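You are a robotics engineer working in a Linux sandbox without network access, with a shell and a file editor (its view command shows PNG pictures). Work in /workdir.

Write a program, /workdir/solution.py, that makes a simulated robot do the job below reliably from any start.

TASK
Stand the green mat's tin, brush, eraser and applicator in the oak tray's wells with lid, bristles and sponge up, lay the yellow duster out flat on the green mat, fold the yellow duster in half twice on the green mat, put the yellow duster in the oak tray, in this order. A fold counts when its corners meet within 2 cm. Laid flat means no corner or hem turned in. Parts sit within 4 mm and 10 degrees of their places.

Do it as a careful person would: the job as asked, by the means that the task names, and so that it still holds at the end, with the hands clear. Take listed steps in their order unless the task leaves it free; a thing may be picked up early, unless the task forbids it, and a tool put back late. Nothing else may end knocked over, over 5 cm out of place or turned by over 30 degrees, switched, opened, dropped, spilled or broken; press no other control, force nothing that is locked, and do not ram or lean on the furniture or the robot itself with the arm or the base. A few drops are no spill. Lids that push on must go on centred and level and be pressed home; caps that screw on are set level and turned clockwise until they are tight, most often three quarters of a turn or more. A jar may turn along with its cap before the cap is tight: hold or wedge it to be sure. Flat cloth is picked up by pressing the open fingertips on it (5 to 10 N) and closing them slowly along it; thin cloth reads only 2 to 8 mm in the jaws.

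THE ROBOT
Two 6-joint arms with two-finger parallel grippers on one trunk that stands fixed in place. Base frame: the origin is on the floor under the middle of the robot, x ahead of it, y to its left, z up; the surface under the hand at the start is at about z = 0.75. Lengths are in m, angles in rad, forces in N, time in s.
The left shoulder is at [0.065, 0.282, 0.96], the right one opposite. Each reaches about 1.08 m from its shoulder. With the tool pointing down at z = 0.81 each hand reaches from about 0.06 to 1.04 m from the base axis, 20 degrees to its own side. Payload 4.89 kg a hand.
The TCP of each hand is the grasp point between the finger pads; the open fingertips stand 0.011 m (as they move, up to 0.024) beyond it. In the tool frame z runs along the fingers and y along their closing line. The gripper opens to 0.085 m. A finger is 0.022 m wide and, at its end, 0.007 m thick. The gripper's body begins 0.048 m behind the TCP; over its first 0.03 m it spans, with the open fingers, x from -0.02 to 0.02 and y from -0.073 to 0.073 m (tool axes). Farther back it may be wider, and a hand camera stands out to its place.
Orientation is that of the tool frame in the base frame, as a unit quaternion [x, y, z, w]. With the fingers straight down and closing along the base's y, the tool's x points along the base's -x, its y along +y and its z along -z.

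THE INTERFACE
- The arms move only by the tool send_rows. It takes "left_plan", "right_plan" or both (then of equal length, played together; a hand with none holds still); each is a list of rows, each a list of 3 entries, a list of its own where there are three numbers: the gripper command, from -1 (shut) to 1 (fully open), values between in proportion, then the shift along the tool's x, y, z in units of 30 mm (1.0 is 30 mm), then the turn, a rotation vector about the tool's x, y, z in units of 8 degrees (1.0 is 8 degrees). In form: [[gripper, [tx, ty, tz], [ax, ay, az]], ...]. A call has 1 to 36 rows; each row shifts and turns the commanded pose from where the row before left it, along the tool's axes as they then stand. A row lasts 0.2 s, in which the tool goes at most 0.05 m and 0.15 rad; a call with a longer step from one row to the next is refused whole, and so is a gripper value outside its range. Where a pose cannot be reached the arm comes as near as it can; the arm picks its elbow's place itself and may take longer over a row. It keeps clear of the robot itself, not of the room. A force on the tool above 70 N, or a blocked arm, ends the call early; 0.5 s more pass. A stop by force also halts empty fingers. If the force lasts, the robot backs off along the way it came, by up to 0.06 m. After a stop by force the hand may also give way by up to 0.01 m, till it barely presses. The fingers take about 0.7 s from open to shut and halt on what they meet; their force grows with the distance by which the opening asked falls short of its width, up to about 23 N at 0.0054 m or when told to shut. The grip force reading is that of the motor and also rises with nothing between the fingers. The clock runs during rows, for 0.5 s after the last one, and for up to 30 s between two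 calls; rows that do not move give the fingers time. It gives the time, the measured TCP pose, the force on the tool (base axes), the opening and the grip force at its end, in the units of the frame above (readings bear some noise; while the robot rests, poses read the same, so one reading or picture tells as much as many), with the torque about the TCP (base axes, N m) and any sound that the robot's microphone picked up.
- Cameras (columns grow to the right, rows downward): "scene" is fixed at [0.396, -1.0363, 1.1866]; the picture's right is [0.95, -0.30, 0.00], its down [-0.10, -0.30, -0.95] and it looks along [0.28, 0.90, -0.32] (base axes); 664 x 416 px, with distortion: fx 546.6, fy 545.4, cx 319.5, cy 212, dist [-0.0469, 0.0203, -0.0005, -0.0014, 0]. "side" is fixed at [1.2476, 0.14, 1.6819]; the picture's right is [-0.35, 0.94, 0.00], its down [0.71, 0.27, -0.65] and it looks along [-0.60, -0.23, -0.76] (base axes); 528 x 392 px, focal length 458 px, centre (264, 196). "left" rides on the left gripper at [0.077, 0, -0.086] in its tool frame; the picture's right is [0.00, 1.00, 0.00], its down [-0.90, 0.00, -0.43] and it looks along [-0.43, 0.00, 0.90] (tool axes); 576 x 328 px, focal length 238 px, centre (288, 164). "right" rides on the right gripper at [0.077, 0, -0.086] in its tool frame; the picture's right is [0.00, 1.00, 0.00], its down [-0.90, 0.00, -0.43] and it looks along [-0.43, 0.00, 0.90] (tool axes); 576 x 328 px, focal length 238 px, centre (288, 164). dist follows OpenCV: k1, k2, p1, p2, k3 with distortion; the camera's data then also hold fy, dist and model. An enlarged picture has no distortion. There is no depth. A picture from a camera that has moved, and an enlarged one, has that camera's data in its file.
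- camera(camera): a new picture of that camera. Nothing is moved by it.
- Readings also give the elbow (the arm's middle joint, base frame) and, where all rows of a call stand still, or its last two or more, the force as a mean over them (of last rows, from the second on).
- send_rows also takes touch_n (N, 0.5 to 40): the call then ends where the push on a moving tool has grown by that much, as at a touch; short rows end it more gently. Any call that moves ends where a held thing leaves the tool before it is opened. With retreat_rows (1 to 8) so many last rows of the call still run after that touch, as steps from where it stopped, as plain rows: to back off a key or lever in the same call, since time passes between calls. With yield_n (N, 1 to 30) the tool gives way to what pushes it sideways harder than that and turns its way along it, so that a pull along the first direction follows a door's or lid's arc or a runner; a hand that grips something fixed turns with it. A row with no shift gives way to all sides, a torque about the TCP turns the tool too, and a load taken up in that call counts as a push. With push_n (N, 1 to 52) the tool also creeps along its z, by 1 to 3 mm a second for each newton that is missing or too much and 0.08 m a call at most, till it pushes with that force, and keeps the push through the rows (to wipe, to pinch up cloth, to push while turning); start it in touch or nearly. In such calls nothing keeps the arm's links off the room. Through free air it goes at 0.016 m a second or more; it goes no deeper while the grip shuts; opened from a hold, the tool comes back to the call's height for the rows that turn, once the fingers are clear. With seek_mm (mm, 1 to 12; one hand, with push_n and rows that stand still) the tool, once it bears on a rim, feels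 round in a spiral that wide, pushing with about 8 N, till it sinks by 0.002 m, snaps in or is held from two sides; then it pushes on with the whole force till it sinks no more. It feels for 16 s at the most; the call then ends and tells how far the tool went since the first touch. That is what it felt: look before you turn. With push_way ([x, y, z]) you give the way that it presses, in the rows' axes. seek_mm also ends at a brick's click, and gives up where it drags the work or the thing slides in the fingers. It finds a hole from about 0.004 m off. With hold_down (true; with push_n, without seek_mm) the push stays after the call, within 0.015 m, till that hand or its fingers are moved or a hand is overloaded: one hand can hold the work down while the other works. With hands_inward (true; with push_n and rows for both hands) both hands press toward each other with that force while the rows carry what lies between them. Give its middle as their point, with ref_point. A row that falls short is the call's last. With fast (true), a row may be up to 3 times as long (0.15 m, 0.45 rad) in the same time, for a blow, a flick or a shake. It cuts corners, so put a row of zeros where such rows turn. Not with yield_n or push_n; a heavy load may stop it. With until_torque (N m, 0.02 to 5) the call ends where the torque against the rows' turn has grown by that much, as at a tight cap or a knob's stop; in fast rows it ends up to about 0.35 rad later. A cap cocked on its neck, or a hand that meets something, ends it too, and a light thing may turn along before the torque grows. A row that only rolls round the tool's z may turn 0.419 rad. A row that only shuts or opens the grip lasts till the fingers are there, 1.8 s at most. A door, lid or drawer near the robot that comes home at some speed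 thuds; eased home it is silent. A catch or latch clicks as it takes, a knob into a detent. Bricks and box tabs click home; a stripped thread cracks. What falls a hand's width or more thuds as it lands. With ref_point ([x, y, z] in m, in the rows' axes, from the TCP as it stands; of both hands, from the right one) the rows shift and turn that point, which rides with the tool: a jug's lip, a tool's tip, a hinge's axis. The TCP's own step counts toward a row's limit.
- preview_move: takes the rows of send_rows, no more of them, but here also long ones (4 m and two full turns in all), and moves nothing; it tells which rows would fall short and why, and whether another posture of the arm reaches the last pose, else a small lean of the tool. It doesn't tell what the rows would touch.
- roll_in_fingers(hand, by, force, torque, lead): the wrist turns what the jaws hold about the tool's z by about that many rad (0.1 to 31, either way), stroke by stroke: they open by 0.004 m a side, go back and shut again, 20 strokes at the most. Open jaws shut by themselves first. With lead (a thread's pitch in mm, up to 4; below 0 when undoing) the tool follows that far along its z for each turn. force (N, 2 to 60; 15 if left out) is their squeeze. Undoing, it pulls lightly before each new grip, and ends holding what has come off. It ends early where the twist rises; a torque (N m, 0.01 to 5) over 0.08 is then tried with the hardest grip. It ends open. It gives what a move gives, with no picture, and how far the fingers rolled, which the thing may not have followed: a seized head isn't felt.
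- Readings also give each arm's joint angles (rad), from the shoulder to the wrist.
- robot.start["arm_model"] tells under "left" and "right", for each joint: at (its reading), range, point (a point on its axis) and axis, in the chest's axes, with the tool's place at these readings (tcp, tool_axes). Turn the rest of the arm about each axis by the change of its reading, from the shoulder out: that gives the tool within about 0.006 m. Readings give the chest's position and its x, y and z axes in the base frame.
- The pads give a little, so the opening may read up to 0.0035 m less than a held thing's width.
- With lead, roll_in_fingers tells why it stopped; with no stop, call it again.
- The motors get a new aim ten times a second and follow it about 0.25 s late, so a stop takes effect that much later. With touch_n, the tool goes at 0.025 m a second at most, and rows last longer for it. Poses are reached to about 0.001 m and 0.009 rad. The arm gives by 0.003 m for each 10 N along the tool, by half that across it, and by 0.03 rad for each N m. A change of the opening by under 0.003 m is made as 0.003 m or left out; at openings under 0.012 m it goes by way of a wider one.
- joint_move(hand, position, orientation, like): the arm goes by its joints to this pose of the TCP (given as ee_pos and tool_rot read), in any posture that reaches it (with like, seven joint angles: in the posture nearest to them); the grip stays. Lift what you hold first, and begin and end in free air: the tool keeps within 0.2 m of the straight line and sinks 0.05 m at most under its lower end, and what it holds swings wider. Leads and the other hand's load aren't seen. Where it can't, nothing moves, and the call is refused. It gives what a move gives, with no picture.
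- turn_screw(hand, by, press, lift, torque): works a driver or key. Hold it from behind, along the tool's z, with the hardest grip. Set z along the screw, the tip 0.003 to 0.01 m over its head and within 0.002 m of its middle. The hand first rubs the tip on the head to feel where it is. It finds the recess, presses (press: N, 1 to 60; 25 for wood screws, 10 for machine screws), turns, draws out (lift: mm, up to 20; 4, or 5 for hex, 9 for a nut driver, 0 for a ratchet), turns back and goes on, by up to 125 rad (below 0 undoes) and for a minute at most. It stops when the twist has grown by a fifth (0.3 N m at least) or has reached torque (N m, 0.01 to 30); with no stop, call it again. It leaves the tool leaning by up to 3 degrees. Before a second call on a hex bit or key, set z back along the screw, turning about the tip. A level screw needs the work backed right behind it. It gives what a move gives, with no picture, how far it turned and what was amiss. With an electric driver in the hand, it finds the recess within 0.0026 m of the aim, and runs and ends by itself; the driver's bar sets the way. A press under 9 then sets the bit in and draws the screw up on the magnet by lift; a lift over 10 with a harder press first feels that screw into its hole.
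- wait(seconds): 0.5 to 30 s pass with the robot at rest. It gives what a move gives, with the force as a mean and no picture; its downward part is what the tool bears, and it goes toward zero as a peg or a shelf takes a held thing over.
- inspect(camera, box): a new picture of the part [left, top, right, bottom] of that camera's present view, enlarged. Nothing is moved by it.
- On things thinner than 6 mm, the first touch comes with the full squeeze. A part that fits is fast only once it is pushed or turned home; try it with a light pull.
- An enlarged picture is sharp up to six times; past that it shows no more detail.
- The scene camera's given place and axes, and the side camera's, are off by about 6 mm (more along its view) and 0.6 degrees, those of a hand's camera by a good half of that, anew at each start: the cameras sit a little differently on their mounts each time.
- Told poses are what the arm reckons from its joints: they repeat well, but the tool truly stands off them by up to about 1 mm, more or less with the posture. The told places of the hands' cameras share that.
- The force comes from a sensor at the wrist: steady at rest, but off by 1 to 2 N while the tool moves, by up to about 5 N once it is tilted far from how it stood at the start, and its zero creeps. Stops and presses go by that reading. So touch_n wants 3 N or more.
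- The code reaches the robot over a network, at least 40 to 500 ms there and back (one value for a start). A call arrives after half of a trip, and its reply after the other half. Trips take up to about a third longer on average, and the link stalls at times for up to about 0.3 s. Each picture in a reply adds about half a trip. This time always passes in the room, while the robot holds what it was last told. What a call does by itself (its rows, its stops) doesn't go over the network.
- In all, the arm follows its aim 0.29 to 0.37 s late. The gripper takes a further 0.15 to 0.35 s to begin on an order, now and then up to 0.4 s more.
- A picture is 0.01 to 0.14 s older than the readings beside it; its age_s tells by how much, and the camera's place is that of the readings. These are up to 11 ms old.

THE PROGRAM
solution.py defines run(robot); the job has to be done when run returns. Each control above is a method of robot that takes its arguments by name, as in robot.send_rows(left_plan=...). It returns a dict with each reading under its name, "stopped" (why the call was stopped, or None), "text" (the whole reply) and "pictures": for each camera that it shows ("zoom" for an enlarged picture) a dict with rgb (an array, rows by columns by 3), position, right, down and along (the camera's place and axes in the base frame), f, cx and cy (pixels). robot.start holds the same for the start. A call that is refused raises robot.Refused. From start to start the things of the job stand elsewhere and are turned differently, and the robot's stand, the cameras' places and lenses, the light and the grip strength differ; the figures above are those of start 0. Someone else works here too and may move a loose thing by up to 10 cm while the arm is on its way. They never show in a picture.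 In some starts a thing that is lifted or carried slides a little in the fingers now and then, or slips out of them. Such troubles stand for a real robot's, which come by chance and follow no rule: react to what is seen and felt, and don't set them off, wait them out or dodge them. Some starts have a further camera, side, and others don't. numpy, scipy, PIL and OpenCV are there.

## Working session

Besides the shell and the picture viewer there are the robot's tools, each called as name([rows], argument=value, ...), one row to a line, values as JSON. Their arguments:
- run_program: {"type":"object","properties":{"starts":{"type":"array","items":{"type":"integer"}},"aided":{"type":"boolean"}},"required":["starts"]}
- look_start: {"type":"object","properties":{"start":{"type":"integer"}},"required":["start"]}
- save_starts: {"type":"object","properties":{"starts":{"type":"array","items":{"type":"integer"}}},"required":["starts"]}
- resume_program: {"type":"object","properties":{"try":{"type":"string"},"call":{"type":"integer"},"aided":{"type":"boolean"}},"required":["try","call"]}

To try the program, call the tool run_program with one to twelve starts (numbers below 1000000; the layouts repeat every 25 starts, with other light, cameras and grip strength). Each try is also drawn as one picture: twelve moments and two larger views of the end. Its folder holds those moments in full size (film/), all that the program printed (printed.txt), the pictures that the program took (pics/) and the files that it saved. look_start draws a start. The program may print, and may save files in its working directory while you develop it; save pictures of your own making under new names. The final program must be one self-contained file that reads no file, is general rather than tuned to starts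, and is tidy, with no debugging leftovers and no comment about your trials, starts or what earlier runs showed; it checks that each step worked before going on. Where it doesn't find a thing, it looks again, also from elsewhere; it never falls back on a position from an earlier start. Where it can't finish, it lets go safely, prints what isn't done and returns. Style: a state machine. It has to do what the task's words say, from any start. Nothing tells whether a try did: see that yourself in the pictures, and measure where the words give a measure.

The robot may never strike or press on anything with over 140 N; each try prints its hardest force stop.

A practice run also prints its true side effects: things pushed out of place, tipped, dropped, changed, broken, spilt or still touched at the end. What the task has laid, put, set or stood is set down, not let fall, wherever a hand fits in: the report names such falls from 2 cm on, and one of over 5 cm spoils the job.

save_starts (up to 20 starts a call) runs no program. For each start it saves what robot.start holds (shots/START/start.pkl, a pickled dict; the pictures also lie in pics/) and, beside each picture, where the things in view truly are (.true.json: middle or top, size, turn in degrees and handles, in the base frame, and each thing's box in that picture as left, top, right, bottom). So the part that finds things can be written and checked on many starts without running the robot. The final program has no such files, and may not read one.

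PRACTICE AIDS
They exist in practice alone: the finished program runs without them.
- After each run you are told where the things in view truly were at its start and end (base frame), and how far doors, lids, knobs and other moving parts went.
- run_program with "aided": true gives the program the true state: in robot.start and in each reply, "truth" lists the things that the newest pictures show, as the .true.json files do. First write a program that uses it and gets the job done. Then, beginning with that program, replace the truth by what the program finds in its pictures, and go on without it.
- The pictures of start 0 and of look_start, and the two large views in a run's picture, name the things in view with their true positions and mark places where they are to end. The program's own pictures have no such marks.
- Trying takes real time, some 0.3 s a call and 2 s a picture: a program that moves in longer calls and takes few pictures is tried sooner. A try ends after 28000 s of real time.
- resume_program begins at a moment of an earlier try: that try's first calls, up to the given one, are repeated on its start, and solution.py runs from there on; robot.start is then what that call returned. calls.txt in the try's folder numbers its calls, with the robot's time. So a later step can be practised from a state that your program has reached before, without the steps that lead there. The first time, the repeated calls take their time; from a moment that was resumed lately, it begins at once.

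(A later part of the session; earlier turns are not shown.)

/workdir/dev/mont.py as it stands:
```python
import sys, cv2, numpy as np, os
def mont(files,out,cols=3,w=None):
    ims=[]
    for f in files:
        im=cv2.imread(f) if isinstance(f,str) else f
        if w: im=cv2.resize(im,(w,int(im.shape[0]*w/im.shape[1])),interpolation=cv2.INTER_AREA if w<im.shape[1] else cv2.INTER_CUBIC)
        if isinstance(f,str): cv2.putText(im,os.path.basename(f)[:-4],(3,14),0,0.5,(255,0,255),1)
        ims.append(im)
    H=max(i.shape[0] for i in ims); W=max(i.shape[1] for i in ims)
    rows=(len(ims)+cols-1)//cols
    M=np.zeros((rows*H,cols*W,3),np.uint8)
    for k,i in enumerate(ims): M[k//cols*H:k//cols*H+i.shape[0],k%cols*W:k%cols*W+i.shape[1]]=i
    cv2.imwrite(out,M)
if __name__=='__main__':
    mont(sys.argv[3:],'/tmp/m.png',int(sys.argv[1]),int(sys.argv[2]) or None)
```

run_program(starts=[0,6,3,11,15,23,27,45])

```text
start 0: the program ran to its end; ended at 305 s after 170 calls; force stops 0; side effects: none; picture: runs/036_start0/film.png
truly, at the start (base frame, m): red dubbin tin middle [0.521, 0.118, 0.773], turned 77.0 degrees; goat-hair buffing brush middle [0.54, 0.037, 0.779], turned -4.0 degrees; sponge-tipped applicator middle [0.542, -0.092, 0.794], turned -90.0 degrees; suede eraser middle [0.527, -0.018, 0.781], turned 10.0 degrees; yellow duster middle [0.605, 0.263, 0.768], its own corners [[0.503, 0.282, 0.759], [0.525, 0.203, 0.759], [0.692, 0.275, 0.751], [0.612, 0.379, 0.751]], 28% lying open; green mat top [0.7, -0.31, 0.759], turned 180.0 degrees; oak tray top [0.808, 0.025, 0.765], turned 180.0 degrees; green mat middle [0.7, -0.19, 0.754], turned -90.0 degrees; steel applicator holder middle [0.542, -0.092, 0.766], turned -90.0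 degrees; canvas white lid middle [0.8, 0.31, 0.764], turned -105.0 degrees; canvas white tin middle [0.8, 0.31, 0.758], turned -105.0 degrees; oak valet tray middle [0.762, 0.025, 0.774], turned -90.0 degrees; black polish lid middle [0.81, 0.21, 0.764], turned -80.0 degrees; black polish dauber middle [0.812, 0.43, 0.764], turned 10.0 degrees; black polish tin middle [0.81, 0.21, 0.758], turned -80.0 degrees; white-bristled dauber middle [0.813, 0.49, 0.764], turned 5.0 degrees
truly, at the end (base frame, m): red dubbin tin middle [0.659, 0.092, 0.779], turned 120.0 degrees; goat-hair buffing brush middle [0.635, -0.011, 0.785], turned -91.0 degrees; sponge-tipped applicator middle [0.68, -0.046, 0.796], turned -49.0 degrees; suede eraser middle [0.681, 0.015, 0.787], turned -90.0 degrees; yellow duster middle [0.605, 0.263, 0.768], its own corners [[0.503, 0.282, 0.759], [0.525, 0.203, 0.759], [0.692, 0.275, 0.751], [0.612, 0.379, 0.751]], 28% lying open; green mat top [0.7, -0.31, 0.759], turned 180.0 degrees; oak tray top [0.803, 0.026, 0.765], turned 179.0 degrees; steel applicator holder middle [0.542, -0.092, 0.766], turned -90.0 degrees; oak valet tray middle [0.757, 0.027, 0.774], turned -91.0 degrees

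start 6: the program ran to its end; ended at 277 s after 137 calls; force stops 0; side effects: none; picture: runs/036_start6/film.png
truly, at the start (base frame, m): red dubbin tin middle [0.549, 0.095, 0.773], turned -114.0 degrees; goat-hair buffing brush middle [0.613, -0.021, 0.779], turned 79.0 degrees; sponge-tipped applicator middle [0.592, -0.142, 0.794], turned -90.0 degrees; suede eraser middle [0.598, -0.094, 0.781], turned 3.0 degrees; yellow duster middle [0.633, 0.281, 0.765], its own corners [[0.531, 0.286, 0.751], [0.553, 0.21, 0.761], [0.731, 0.298, 0.751], [0.617, 0.38, 0.751]], 30% lying open; green mat top [0.75, -0.36, 0.759], turned 180.0 degrees; oak tray top [0.858, -0.025, 0.765], turned 180.0 degrees; steel applicator holder middle [0.592, -0.142, 0.766], turned -90.0 degrees; green mat middle [0.75, -0.24, 0.754], turned -90.0 degrees; canvas white lid middle [0.85, 0.26, 0.764], turned -105.0 degrees; black polish lid middle [0.86, 0.16, 0.764], turned -80.0 degrees; canvas white tin middle [0.85, 0.26, 0.758], turned -105.0 degrees; black polish tin middle [0.86, 0.16, 0.758], turned -80.0 degrees; oak valet tray middle [0.812, -0.025, 0.774], turned -90.0 degrees; black polish dauber middle [0.862, 0.38, 0.764], turned 10.0 degrees
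truly, at the end (base frame, m): red dubbin tin middle [0.713, 0.039, 0.779], turned -95.0 degrees; goat-hair buffing brush middle [0.691, -0.064, 0.785], turned 90.0 degrees; sponge-tipped applicator middle [0.736, -0.099, 0.796], turned -50.0 degrees; suede eraser middle [0.736, -0.04, 0.787], turned -90.0 degrees; yellow duster middle [0.633, 0.281, 0.765], its own corners [[0.531, 0.286, 0.751], [0.553, 0.21, 0.761], [0.731, 0.298, 0.751], [0.617, 0.38, 0.751]], 30% lying open; green mat top [0.75, -0.36, 0.759], turned 180.0 degrees; oak tray top [0.858, -0.025, 0.765], turned 180.0 degrees; steel applicator holder middle [0.592, -0.142, 0.766], turned -90.0 degrees; oak valet tray middle [0.812, -0.025, 0.774], turned -90.0 degrees

start 3: the program ran to its end; ended at 262 s after 139 calls; force stops 0; side effects: none; picture: runs/036_start3/film.png
truly, at the start (base frame, m): red dubbin tin middle [0.692, 0.165, 0.773], turned -90.0 degrees; goat-hair buffing brush middle [0.69, 0.087, 0.779], turned -4.0 degrees; sponge-tipped applicator middle [0.692, -0.042, 0.794], turned -90.0 degrees; suede eraser middle [0.709, 0.012, 0.781], turned -175.0 degrees; yellow duster middle [0.755, 0.303, 0.766], its own corners [[0.657, 0.342, 0.751], [0.661, 0.261, 0.758], [0.848, 0.306, 0.751], [0.777, 0.405, 0.751]], 29% lying open; green mat top [0.85, -0.26, 0.759], turned 180.0 degrees; oak tray top [0.958, 0.075, 0.765], turned 180.0 degrees; steel applicator holder middle [0.692, -0.042, 0.766], turned -90.0 degrees; canvas white lid middle [0.95, 0.36, 0.764], turned -105.0 degrees; green mat middle [0.85, -0.14, 0.754], turned -90.0 degrees; canvas white tin middle [0.95, 0.36, 0.758], turned -105.0 degrees; black polish dauber middle [0.962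, 0.48, 0.764], turned 10.0 degrees
truly, at the end (base frame, m): red dubbin tin middle [0.814, 0.14, 0.779], turned -69.0 degrees; goat-hair buffing brush middle [0.79, 0.038, 0.785], turned -90.0 degrees; sponge-tipped applicator middle [0.836, 0.003, 0.796], turned -51.0 degrees; suede eraser middle [0.837, 0.063, 0.787], turned 90.0 degrees; yellow duster middle [0.755, 0.303, 0.766], its own corners [[0.657, 0.342, 0.751], [0.661, 0.261, 0.758], [0.848, 0.306, 0.751], [0.777, 0.405, 0.751]], 29% lying open; green mat top [0.85, -0.26, 0.759], turned 180.0 degrees; oak tray top [0.958, 0.075, 0.765], turned 180.0 degrees; steel applicator holder middle [0.692, -0.042, 0.766], turned -90.0 degrees; oak valet tray middle [0.912, 0.075, 0.774], turned -90.0 degrees

start 11: the program ran to its end; ended at 311 s after 173 calls; force stops 0; side effects: none; picture: runs/036_start11/film.png
truly, at the start (base frame, m): red dubbin tin middle [0.536, -0.215, 0.773], turned -155.0 degrees; goat-hair buffing brush middle [0.59, -0.013, 0.779], turned -4.0 degrees; sponge-tipped applicator middle [0.592, -0.142, 0.794], turned -90.0 degrees; suede eraser middle [0.587, 0.052, 0.781], turned 32.0 degrees; yellow duster middle [0.638, 0.219, 0.765], its own corners [[0.548, 0.226, 0.751], [0.552, 0.153, 0.759], [0.737, 0.234, 0.751], [0.616, 0.308, 0.751]], 33% lying open; green mat top [0.75, -0.36, 0.759], turned 180.0 degrees; oak tray top [0.858, -0.025, 0.765], turned 180.0 degrees; green mat middle [0.75, -0.24, 0.754], turned -90.0 degrees; steel applicator holder middle [0.592, -0.142, 0.766], turned -90.0 degrees; canvas white lid middle [0.85, 0.26, 0.764], turned -105.0 degrees; canvas white tin middle [0.85, 0.26, 0.758], turned -105.0 degrees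; black polish lid middle [0.86, 0.16, 0.764], turned -80.0 degrees; black polish tin middle [0.86, 0.16, 0.758], turned -80.0 degrees; oak valet tray middle [0.812, -0.025, 0.774], turned -90.0 degrees; black polish dauber middle [0.862, 0.38, 0.764], turned 10.0 degrees; beige rag middle [0.692, -0.719, 0.767], its own corners [[0.703, -0.725, 0.753], [0.775, -0.766, 0.753], [0.624, -0.822, 0.757], [0.62, -0.679, 0.753]], 38% lying open
truly, at the end (base frame, m): red dubbin tin middle [0.715, 0.039, 0.779], turned -155.0 degrees; goat-hair buffing brush middle [0.692, -0.064, 0.785], turned -90.0 degrees; sponge-tipped applicator middle [0.736, -0.098, 0.796], turned -50.0 degrees; suede eraser middle [0.587, 0.052, 0.781], turned 32.0 degrees; yellow duster middle [0.638, 0.219, 0.765], its own corners [[0.548, 0.226, 0.751], [0.552, 0.153, 0.759], [0.737, 0.234, 0.751], [0.616, 0.308, 0.751]], 33% lying open; green mat top [0.75, -0.36, 0.759], turned 180.0 degrees; oak tray top [0.858, -0.025, 0.765], turned 180.0 degrees; steel applicator holder middle [0.592, -0.142, 0.766], turned -90.0 degrees; oak valet tray middle [0.812, -0.025, 0.774], turned -90.0 degrees
truly, parts that move: brown carton back bottom flap turns from 90 (shut) to 0 (open) degrees: 0 at the start, 0 to 0 on the way, 0 at the end; brown carton right bottom flap turns from 90 (shut) to 0 (open) degrees: -0 at the start, -0 to -0 on the way, -0 at the end; brown carton back wall turns from 90 (shut) to 0 (open) degrees: 178 at the start, 178 to 178 on the way, 178 at the end; brown carton front bottom flap turns from 90 (shut) to 0 (open) degrees: 0 at the start, 0 to 0 on the way, 0 at the end; brown carton left bottom flap turns from 90 (shut) to 0 (open) degrees: 0 at the start, 0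 to 0 on the way, 0 at the end

start 15: the program ran to its end; ended at 357 s after 176 calls; force stops 0; side effects: none; picture: runs/036_start15/film.png
truly, at the start (base frame, m): red dubbin tin middle [0.673, 0.205, 0.773], turned -96.0 degrees; goat-hair buffing brush middle [0.69, 0.087, 0.779], turned -4.0 degrees; sponge-tipped applicator middle [0.692, -0.042, 0.794], turned -90.0 degrees; suede eraser middle [0.677, 0.039, 0.781], turned 157.0 degrees; yellow duster middle [0.747, 0.348, 0.768], its own corners [[0.655, 0.389, 0.751], [0.658, 0.305, 0.762], [0.839, 0.332, 0.751], [0.763, 0.443, 0.751]], 27% lying open; green mat top [0.85, -0.26, 0.759], turned 180.0 degrees; oak tray top [0.958, 0.075, 0.765], turned 180.0 degrees; steel applicator holder middle [0.692, -0.042, 0.766], turned -90.0 degrees; black polish dauber middle [0.962, 0.48, 0.764], turned 10.0 degrees; canvas white lid middle [0.95, 0.36, 0.764], turned -105.0 degrees; canvas white tin middle [0.95, 0.36, 0.758], turned -105.0 degrees; white-bristled dauber middle [0.963, 0.54, 0.764], turned 5.0 degrees; black polish lid middle [0.96, 0.26, 0.764], turned -80.0 degrees; black polish tin middle [0.96, 0.26, 0.758], turned -80.0 degrees; green mat middle [0.85, -0.14, 0.754], turned -90.0 degrees
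truly, at the end (base frame, m): red dubbin tin middle [0.813, 0.14, 0.779], turned -134.0 degrees; goat-hair buffing brush middle [0.791, 0.038, 0.785], turned -90.0 degrees; sponge-tipped applicator middle [0.837, 0.002, 0.796], turned -49.0 degrees; suede eraser middle [0.835, 0.061, 0.787], turned 90.0 degrees; yellow duster middle [0.747, 0.348, 0.768], its own corners [[0.655, 0.389, 0.751], [0.658, 0.305, 0.762], [0.839, 0.332, 0.751], [0.763, 0.443, 0.751]], 27% lying open; green mat top [0.85, -0.26, 0.759], turned 180.0 degrees; oak tray top [0.958, 0.075, 0.765], turned 180.0 degrees; steel applicator holder middle [0.692, -0.042, 0.766], turned -90.0 degrees; oak valet tray middle [0.912, 0.075, 0.774], turned -90.0 degrees

start 23: the program ran to its end; ended at 366 s after 230 calls; force stops 0; side effects: none; picture: runs/036_start23/film.png
truly, at the start (base frame, m): red dubbin tin middle [0.592, 0.015, 0.773], turned -90.0 degrees; goat-hair buffing brush middle [0.598, -0.08, 0.779], turned -70.0 degrees; sponge-tipped applicator middle [0.592, -0.192, 0.794], turned -90.0 degrees; suede eraser middle [0.531, -0.118, 0.781], turned -61.0 degrees; yellow duster middle [0.622, 0.151, 0.767], its own corners [[0.537, 0.183, 0.751], [0.53, 0.105, 0.759], [0.717, 0.154, 0.751], [0.619, 0.238, 0.751]], 26% lying open; green mat top [0.75, -0.41, 0.759], turned -180.0 degrees; oak tray top [0.858, -0.075, 0.765], turned -180.0 degrees; steel applicator holder middle [0.592, -0.192, 0.766], turned -90.0 degrees; green mat middle [0.75, -0.29, 0.754], turned -90.0 degrees; canvas white lid middle [0.85, 0.21, 0.764], turned -105.0 degrees; canvas white tin middle [0.85, 0.21, 0.758], turned -105.0 degrees; black polish lid middle [0.86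, 0.11, 0.764], turned -80.0 degrees; black polish dauber middle [0.862, 0.33, 0.764], turned 10.0 degrees; black polish tin middle [0.86, 0.11, 0.758], turned -80.0 degrees; white-bristled dauber middle [0.863, 0.39, 0.764], turned 5.0 degrees; oak valet tray middle [0.812, -0.075, 0.774], turned -90.0 degrees
truly, at the end (base frame, m): red dubbin tin middle [0.712, -0.008, 0.779], turned -46.0 degrees; goat-hair buffing brush middle [0.651, -0.111, 0.78], turned -90.0 degrees; sponge-tipped applicator middle [0.592, -0.192, 0.794], turned -90.0 degrees; suede eraser middle [0.604, -0.093, 0.767], turned -91.0 degrees; yellow duster middle [0.622, 0.151, 0.767], its own corners [[0.537, 0.183, 0.751], [0.53, 0.105, 0.759], [0.717, 0.154, 0.751], [0.619, 0.238, 0.751]], 26% lying open; green mat top [0.75, -0.41, 0.759], turned 180.0 degrees; oak tray top [0.857, -0.073, 0.765], turned 180.0 degrees; steel applicator holder middle [0.592, -0.192, 0.766], turned -90.0 degrees; oak valet tray middle [0.811, -0.073, 0.774], turned -90.0 degrees
truly, parts that move: brown carton back bottom flap turns from 90 (shut) to 0 (open) degrees: 0 at the start, 0 to 0 on the way, 0 at the end; brown carton right bottom flap turns from 90 (shut) to 0 (open) degrees: -0 at the start, -0 to -0 on the way, -0 at the end; brown carton front bottom flap turns from 90 (shut) to 0 (open) degrees: 0 at the start, 0 to 0 on the way, 0 at the end; brown carton left bottom flap turns from 90 (shut) to 0 (open) degrees: 0 at the start, 0 to 0 on the way, 0 at the end

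start 27: the program ran to its end; ended at 363 s after 208 calls; force stops 0; side effects: none; picture: runs/036_start27/film.png
truly, at the start (base frame, m): red dubbin tin middle [0.689, 0.256, 0.773], turned -132.0 degrees; goat-hair buffing brush middle [0.689, 0.166, 0.779], turned 159.0 degrees; sponge-tipped applicator middle [0.692, 0.008, 0.794], turned -90.0 degrees; suede eraser middle [0.631, 0.068, 0.781], turned -128.0 degrees; yellow duster middle [0.746, 0.414, 0.765], its own corners [[0.633, 0.411, 0.751], [0.663, 0.341, 0.76], [0.825, 0.438, 0.751], [0.782, 0.528, 0.753]], 31% lying open; green mat top [0.85, -0.21, 0.759], turned 180.0 degrees; oak tray top [0.958, 0.125, 0.765], turned 180.0 degrees; steel applicator holder middle [0.692, 0.008, 0.766], turned -90.0 degrees; green mat middle [0.85, -0.09, 0.754], turned -90.0 degrees
truly, at the end (base frame, m): red dubbin tin middle [0.814, 0.189, 0.779], turned -95.0 degrees; goat-hair buffing brush middle [0.791, 0.087, 0.785], turned 89.0 degrees; sponge-tipped applicator middle [0.836, 0.051, 0.796], turned -50.0 degrees; suede eraser middle [0.835, 0.11, 0.787], turned -90.0 degrees; yellow duster middle [0.746, 0.414, 0.765], its own corners [[0.633, 0.411, 0.751], [0.663, 0.341, 0.76], [0.825, 0.438, 0.751], [0.782, 0.528, 0.753]], 31% lying open; green mat top [0.85, -0.21, 0.759], turned 180.0 degrees; oak tray top [0.958, 0.125, 0.765], turned 180.0 degrees; steel applicator holder middle [0.692, 0.008, 0.766], turned -90.0 degrees; oak valet tray middle [0.912, 0.125, 0.774], turned -90.0 degrees
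truly, parts that move: brown carton back bottom flap turns from 90 (shut) to 0 (open) degrees: 0 at the start, 0 to 0 on the way, 0 at the end; brown carton right bottom flap turns from 90 (shut) to 0 (open) degrees: -0 at the start, -0 to -0 on the way, -0 at the end; brown carton front bottom flap turns from 90 (shut) to 0 (open) degrees: 0 at the start, 0 to 0 on the way, 0 at the end; brown carton left bottom flap turns from 90 (shut) to 0 (open) degrees: 0 at the start, 0 to 0 on the way, 0 at the end

start 45: the program crashed; ended at 5 s after 4 calls; force stops 0; side effects: none; picture: runs/036_start45/film.png
truly, at the start (base frame, m): red dubbin tin middle [0.654, 0.109, 0.773], turned -142.0 degrees; goat-hair buffing brush middle [0.611, -0.043, 0.779], turned -93.0 degrees; sponge-tipped applicator middle [0.642, -0.142, 0.794], turned -90.0 degrees; suede eraser middle [0.589, -0.167, 0.781], turned -71.0 degrees; yellow duster middle [0.697, 0.272, 0.767], its own corners [[0.594, 0.292, 0.767], [0.609, 0.218, 0.76], [0.791, 0.275, 0.751], [0.755, 0.376, 0.759]], 28% lying open; green mat top [0.8, -0.36, 0.759], turned 180.0 degrees; oak tray top [0.908, -0.025, 0.765], turned 180.0 degrees; steel applicator holder middle [0.642, -0.142, 0.766], turned -90.0 degrees; green mat middle [0.8, -0.24, 0.754], turned -90.0 degrees; canvas white lid middle [0.9, 0.26, 0.764], turned -105.0 degrees; canvas white tin middle [0.9, 0.26, 0.758], turned -105.0 degrees; black polish dauber middle [0.912, 0.38, 0.764], turned 10.0 degrees; black polish lid middle [0.91, 0.16, 0.764], turned -80.0 degrees; black polish tin middle [0.91, 0.16, 0.758], turned -80.0 degrees
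truly, at the end (base frame, m): red dubbin tin middle [0.654, 0.109, 0.773], turned -142.0 degrees; goat-hair buffing brush middle [0.611, -0.043, 0.779], turned -93.0 degrees; sponge-tipped applicator middle [0.642, -0.142, 0.794], turned -90.0 degrees; suede eraser middle [0.589, -0.167, 0.781], turned -71.0 degrees; yellow duster middle [0.697, 0.272, 0.767], its own corners [[0.594, 0.292, 0.767], [0.609, 0.218, 0.76], [0.791, 0.275, 0.751], [0.755, 0.376, 0.759]], 28% lying open; green mat top [0.8, -0.36, 0.759], turned 180.0 degrees; oak tray top [0.908, -0.025, 0.765], turned 180.0 degrees; steel applicator holder middle [0.642, -0.142, 0.766], turned -90.0 degrees
Traceback (most recent call last):
  File "solution.py", line 818, in run
    note("mat", mat.centre, mat.angle, "tray", tray.centre, tray.angle)  # dbg
                                               ^^^^^^^^^^^
AttributeError: 'NoneType' object has no attribute 'centre'
```

```bash
cd /workdir; for s in 0 6 3 11 15 23 27; do echo == $s; grep -E "calib|lowered|sought|stowed|SETB|stopped" runs/036_start$s/notes.txt | cut -c1-130; done; grep -A12 "took" runs/036_start6/notes.txt | head -30 | cut -c1-120
```

```text
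== 0
22 t=32 calibrate left [763.2 26.35] 0.001175 [-0.5228 0.2353 -2.834 1.984 -4.234 -1.911] 0.6585
43 t=68 lowered 0.7691 [-0.8 -0.2 0.6] [-0.3706 0.2291]
44 t=85 sought 0.7667 None [-2.071 2.229]
49 t=91 stowed tin [-2.461 2.246]
73 t=129 lowered 0.7751 [-0.4 -0.1 0] [0.1864 -0.8247]
74 t=140 sought 0.7697 None [-8.414 2.575]
78 t=151 SETBACK brush it did not go into its well
102 t=193 lowered 0.776 [-0.4 -0.1 0.6] [0.1644 -0.02151]
103 t=197 sought 0.7649 stopped in row 3 (left hand): it sank and bears again, or is held from two sides; the commanded pose is no
108 t=204 stowed brush [-7.723 -1.028]
132 t=242 lowered 0.7725 [-0.3 -0.8 -0.8] [0.4197 0.06423]
133 t=249 sought 0.765 stopped in row 3 (left hand): it sank and bears again, or is held from two sides; the commanded pose is now
138 t=256 stowed eraser [2.357 2.222]
162 t=295 lowered 0.7651 [-0.2 -0.1 0.6] [0.407 0.0547]
167 t=301 stowed applicator [0.1954 -0.4273]
== 6
22 t=41 calibrate left [811.2 -25.45] -0.001198 [-0.5217 0.06271 -1.517 -6.262 -7.637 5.134] 0.661
42 t=85 lowered 0.7651 [0.6 0.3 0.3] [-0.001252 0.3917]
47 t=93 stowed tin [-0.5574 -0.2835]
71 t=143 lowered 0.7655 [0.1 0.6 1.1] [0.1168 -0.2383]
76 t=153 stowed brush [-0.2213 -0.5022]
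100 t=203 lowered 0.7651 [0.3 0.1 0.7] [0.19 -0.1145]
105 t=214 stowed eraser [-0.5752 -0.01951]
129 t=263 lowered 0.7648 [0.6 0.4 0.8] [0.2346 -0.2443]
134 t=271 stowed applicator [0.3833 -0.3626]
== 3
22 t=37 calibrate left [911.5 75.44] -0.0003041 [-0.5057 1.057 -4.244 0.9915 -1.645 5.004] 0.6746
43 t=76 lowered 0.7651 [0.2 0 1.2] [0.2765 0.07716]
48 t=83 stowed tin [0.5261 0.7168]
72 t=129 lowered 0.7656 [-0.1 -0.1 1.4] [-0.4558 0.1738]
77 t=139 stowed brush [0.4932 0.7739]
101 t=185 lowered 0.7701 [0 -1.6 -0.6] [0.06504 0.009265]
102 t=193 sought 0.7649 stopped in row 3 (left hand): it sank and bears again, or is held from two sides; the commanded pose is no
107 t=203 stowed eraser [0.6821 1.963]
131 t=248 lowered 0.7643 [-0.3 -0.1 1.8] [0.1118 0.4925]
136 t=256 stowed applicator [0.3147 0.543]
== 11
22 t=38 calibrate left [812.0 -25.43] -0.001135 [0.0473 0.3292 -5.027 -2.212 -0.6322 -2.656] 0.6737
43 t=82 lowered 0.7649 [0 -0.6 1.2] [0.9495 -0.03911]
48 t=89 stowed tin [0.9235 -0.5596]
72 t=136 lowered 0.7648 [-0.1 -0.7 1.4] [0.3515 -0.3997]
77 t=145 stowed brush [-7.824 -0.5175]
93 t=171 SETBACK eraser it has been moved
109 t=198 SETBACK eraser it has been moved
125 t=225 SETBACK eraser it has been moved
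141 t=252 SETBACK eraser it has been moved
165 t=298 lowered 0.7652 [0.5 -0.5 1.1] [0.1679 0.464]
170 t=306 stowed applicator [0.5191 -0.2358]
== 15
22 t=41 calibrate left [911.7 75.73] 0.0004339 [1.542 -0.214 -9.83 5.415 -1.144 -1.837] 0.6834
41 t=85 SETBACK tin it had to be stood level on the mat first
65 t=134 lowered 0.7651 [-0.7 -1.1 0.5] [0.1873 0.4089]
70 t=141 stowed tin [-0.3351 0.9789]
86 t=170 SETBACK brush it has been moved
110 t=220 lowered 0.7651 [-0.3 -0.3 0.7] [0.2579 0.1127]
115 t=231 stowed brush [-7.99 0.823]
139 t=281 lowered 0.7658 [0.4 -0.2 0.7] [0.06423 -0.2155]
144 t=291 stowed eraser [-1.087 0.5929]
168 t=341 lowered 0.7641 [-0.7 -0.9 2] [-0.2803 0.2971]
173 t=350 stowed applicator [0.6588 0.5435]
== 23
22 t=33 calibrate left [812.2 -74.86] -0.001498 [0.5145 -0.8121 6.055 -3.026 0.8238 -0.7325] 0.64
43 t=69 lowered 0.7653 [0 -0.1 0.8] [0.2402 -0.1369]
48 t=75 stowed tin [-0.7097 0.3548]
72 t=115 lowered 0.7653 [0.9 -0.4 0.7] [-0.03656 0.199]
77 t=124 stowed brush [-7.784 0.1868]
99 t=162 SETBACK eraser it had to be stood level on the mat first
123 t=201 lowered 0.7695 [0.1 0.1 1.3] [0.7065 0.162]
124 t=219 sought 0.7693 None [-1.894 1.562]
128 t=226 SETBACK eraser it did not go into its well
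143 t=246 SETBACK eraser it was not found
165 t=275 SETBACK eraser it has been moved
179 t=295 SETBACK applicator it has been moved
195 t=318 SETBACK applicator it has been moved
211 t=340 SETBACK applicator it has been moved
227 t=363 SETBACK applicator it has been moved
== 27
22 t=34 calibrate left [911.8 124.2] -0.0009784 [0.7109 1.84 -7.706 0.7252 0.1605 -9.97] 0.6834
41 t=72 SETBACK tin it had to be stood level on the mat first
65 t=113 lowered 0.7653 [-0.4 -0.7 1.4] [0.4851 0.1861]
70 t=118 stowed tin [-0.2394 -0.2617]
94 t=158 lowered 0.78 [-0.3 0.9 1.1] [0.7689 0.2209]
95 t=162 sought 0.77 stopped in row 3 (left hand): it sank and bears again, or is held from two sides; the commanded pose is now t
99 t=174 SETBACK brush it did not go into its well
123 t=217 lowered 0.7653 [0 0.6 1] [-0.07359 0.01633]
128 t=225 stowed brush [-0.4068 0.257]
150 t=266 SETBACK eraser it had to be stood level on the mat first
171 t=304 lowered 0.7652 [0.1 0.8 2] [-0.6763 0.124]
176 t=309 stowed eraser [-0.8682 -0.1698]
200 t=351 lowered 0.7651 [0 0.7 0.9] [0.608 0.3853]
205 t=359 stowed applicator [0.2206 -0.3396]
37 t=72 took 0.0556 [-0.3 0.4 3.1]
38 t=75 carried 0.812 None 0.0556
39 t=77    settle [0.1013 -0.4917 -0.1] [0 0 1.348]
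40 t=79    settle [-0.3987 0.3083 0.4] [0 0 1.348]
41 t=81    settle [0.001252 0.008347 -0.1] [-2 0.000652 1.348]
42 t=85 lowered 0.7651 [0.6 0.3 0.3] [-0.001252 0.3917]
47 t=93 measure tin left 0.7203 [712.8 38.32] -19.51 [0.4439] 1
47 t=93 stowed tin [-0.5574 -0.2835]
53 t=104 tray left [811.4 -25.52] -0.000495 0.6098
56 t=110 measure brush left 0.8377 [612.6 -21.22] 79.06 [2.228] 0.8788
59 t=117    settle [0.5821 0.07688 0.065] [-1.003 4.358 -1.109]
60 t=119    settle [-0.5179 -0.2231 -0.335] [2.276 -5.9 -1.109]
61 t=121    settle [0.3821 0.2769 0.265] [-1.003 4.358 -1.109]
--
65 t=129 took 0.0328 [0.4 0.2 0.5]
66 t=132 carried 0.816 None 0.0328
67 t=134    settle [0.2832 -0.06169 -0.035] [0.0007002 2.829 -0.495]
68 t=136    settle [0.2832 -0.06169 -0.035] [0.0007002 2.829 -0.495]
69 t=138    settle [0.2832 -0.06169 -0.035] [0.0007002 2.829 -0.495]
71 t=143 lowered 0.7655 [0.1 0.6 1.1] [0.1168 -0.2383]
76 t=153 measure brush left 0.5739 [690.4 -64.06] -90.07 [0.3008] 0.8485
76 t=153 stowed brush [-0.2213 -0.5022]
82 t=164 tray left [811.5 -25.29] -8.222e-05 0.578
85 t=169 measure eraser left 0.9171 [597.6 -94.54] 2.591 [2.252] 1
88 t=176    settle [0.8216 0.4578 -0.74] [0.04521 -1.999 1.236]
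89 t=178    settle [-0.07835 0.3578 0.26] [0.04521 -1.999 1.236]
90 t=180    settle [0.02165 -0.5422 0.26] [0.04521 -1.999 1.236]
--
94 t=187 took 0.0148 [0.3 0.2 0.4]
95 t=191 carried 0.812 None 0.0148
```

```bash
cd /workdir; python3 dev/mont.py 3 430 runs/036_start45/pics/00[34]*.png $(ls runs/036_start11/pics/*left.png | tail -1) $(ls runs/036_start23/pics/*left.png | tail -n +3 | sed -n '2,4p')
```

```text
(no output)
```

View /tmp/m.png

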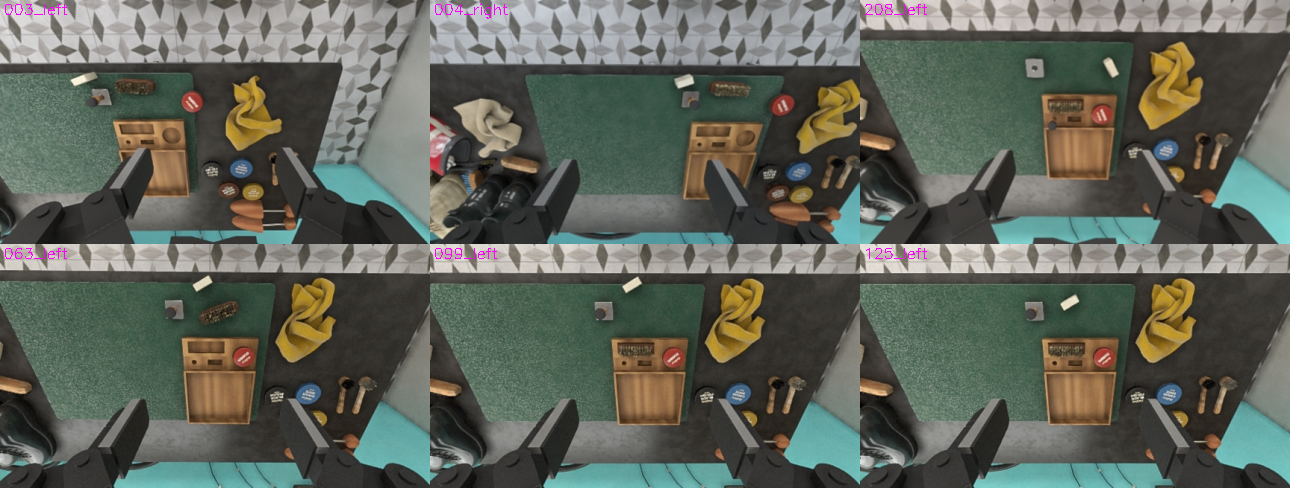

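```bash
cd /workdir; grep -E "before|measure e|measure a|took|carried" runs/036_start23/notes.txt | tail -22 | cut -c1-120; grep -E "before" runs/036_start{11,15,6}/notes.txt | cut -c10-120; ls runs/036_start23/pics | grep png | tr '\n' ' '; grep -n inspect runs/036_start23/calls.txt | tail -22 | cut -c1-50 | tr '\n' ';'
```

```text
66 t=103 took 0.0328 [0.4 0 0.8]
67 t=106 carried 0.795 None 0.0328
86 t=138 measure eraser left 0.9345 [531.5 -117.7] -61.06 [1.618] 1
93 t=147 before taking [-0.8769 1.468] 0.4667
95 t=151 took 0.0147 [0.1 -0.3 0.1]
96 t=153 carried 0.795 None 0.0147
108 t=175 measure eraser left 0.9564 [569.9 -101.8] -60.68 [1.636] 1
115 t=185 before taking [-1.018 1.399] 0.5333
117 t=189 took 0.0147 [0.3 0.2 0.4]
118 t=192 carried 0.812 None 0.0147
125 t=221 carried 0.812 None 0.0147
155 t=263 measure eraser left 0.6413 [602.1 -82.94] -0.6543 [0.8399] 0.6667
158 t=266 measure eraser left 0.66 [604.0 -81.95] -0.6497 [0.9922] 0.6667
165 t=275 before taking [0 0] 0
174 t=288 measure applicator left 0.9182 [592.4 -191.6] 0.4857 [-0.1811] 1
179 t=295 before taking [0 0] 0
188 t=307 measure applicator left 0.9161 [592.6 -191.4] -0.0442 [-0.5365] 1
195 t=318 before taking [0 0] 0
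204 t=330 measure applicator left 0.9264 [592.2 -191.7] -0.001982 [-0.09335] 1
211 t=340 before taking [0 0] 0
220 t=352 measure applicator left 0.9223 [592.6 -191.7] 0.217 [-0.3554] 1
227 t=363 before taking [0 0] 0
start11/notes.txt:35 t=61 before taking [1.293 0.285] 0.4889
start11/notes.txt:64 t=116 before taking [1.518 -1.395] 0.7121
start11/notes.txt:93 t=171 before taking [0 0] 0
start11/notes.txt:109 t=198 before taking [0 0] 0
start11/notes.txt:125 t=225 before taking [0 0] 0
start11/notes.txt:141 t=252 before taking [0 0] 0
start11/notes.txt:157 t=278 before taking [0.7315 -1.001] 0.5417
start15/notes.txt:35 t=64 before taking [1.482 -0.2418] 0.7333
start15/notes.txt:57 t=114 before taking [1.004 0.6024] 0.8667
start15/notes.txt:86 t=170 before taking [-5.179 -2.222] 0.5303
start15/notes.txt:102 t=199 before taking [-2.39 -0.793] 0.6818
start15/notes.txt:131 t=260 before taking [-1.655 0.2901] 0.7333
start15/notes.txt:160 t=320 before taking [0.5422 -0.9414] 0.6667
start6/notes.txt:35 t=66 before taking [1.061 -0.04579] 0.4444
start6/notes.txt:63 t=123 before taking [-0.224 -1.179] 0.7576
start6/notes.txt:92 t=182 before taking [-1.589 0.4771] 0.7
start6/notes.txt:121 t=242 before taking [1.153 -0.8338] 0.75
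000_left.png 000_right.png 000_scene.png 000_side.png 003_left.png 004_right.png 008_left.png 012_zoom.png 016_zoom.png 019_zoom.png 023_zoom.png 026_zoom.png 030_zoom.png 034_zoom.png 042_zoom.png 059_zoom.png 063_left.png 067_zoom.png 071_zoom.png 079_zoom.png 096_zoom.png 099_left.png 103_zoom.png 106_zoom.png 114_zoom.png 125_left.png 129_zoom.png 132_zoom.png 140_zoom.png 160_left.png 163_zoom.png 166_zoom.png 170_zoom.png 173_zoom.png 176_left.png 179_zoom.png 183_zoom.png 186_zoom.png 189_zoom.png 197_zoom.png 200_left.png 203_zoom.png 207_zoom.png 212_zoom.png 215_left.png 219_zoom.png 222_zoom.png 230_zoom.png 233_left.png 236_zoom.png 239_zoom.png 247_zoom.png 250_left.png 253_zoom.png 256_zoom.png 264_zoom.png 267_left.png 115:115 184.6 s inspect;134:134 235.4 s inspect;137:137 240.6 s inspect;140:140 243.3 s inspect;143:143 246.2 s inspect;149:149 254.8 s inspect;152:152 259.8 s inspect;155:155 263.1 s inspect;158:158 265.6 s inspect;165:165 275.5 s inspect;171:171 284.0 s inspect;174:174 287.6 s inspect;179:179 295.1 s inspect;185:185 303.7 s inspect;188:188 307.3 s inspect;195:195 317.9 s inspect;201:201 326.3 s inspect;204:204 329.9 s inspect;211:211 340.4 s inspect;217:217 348.7 s inspect;220:220 352.2 s inspect;227:227 362.7 s inspect;
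```

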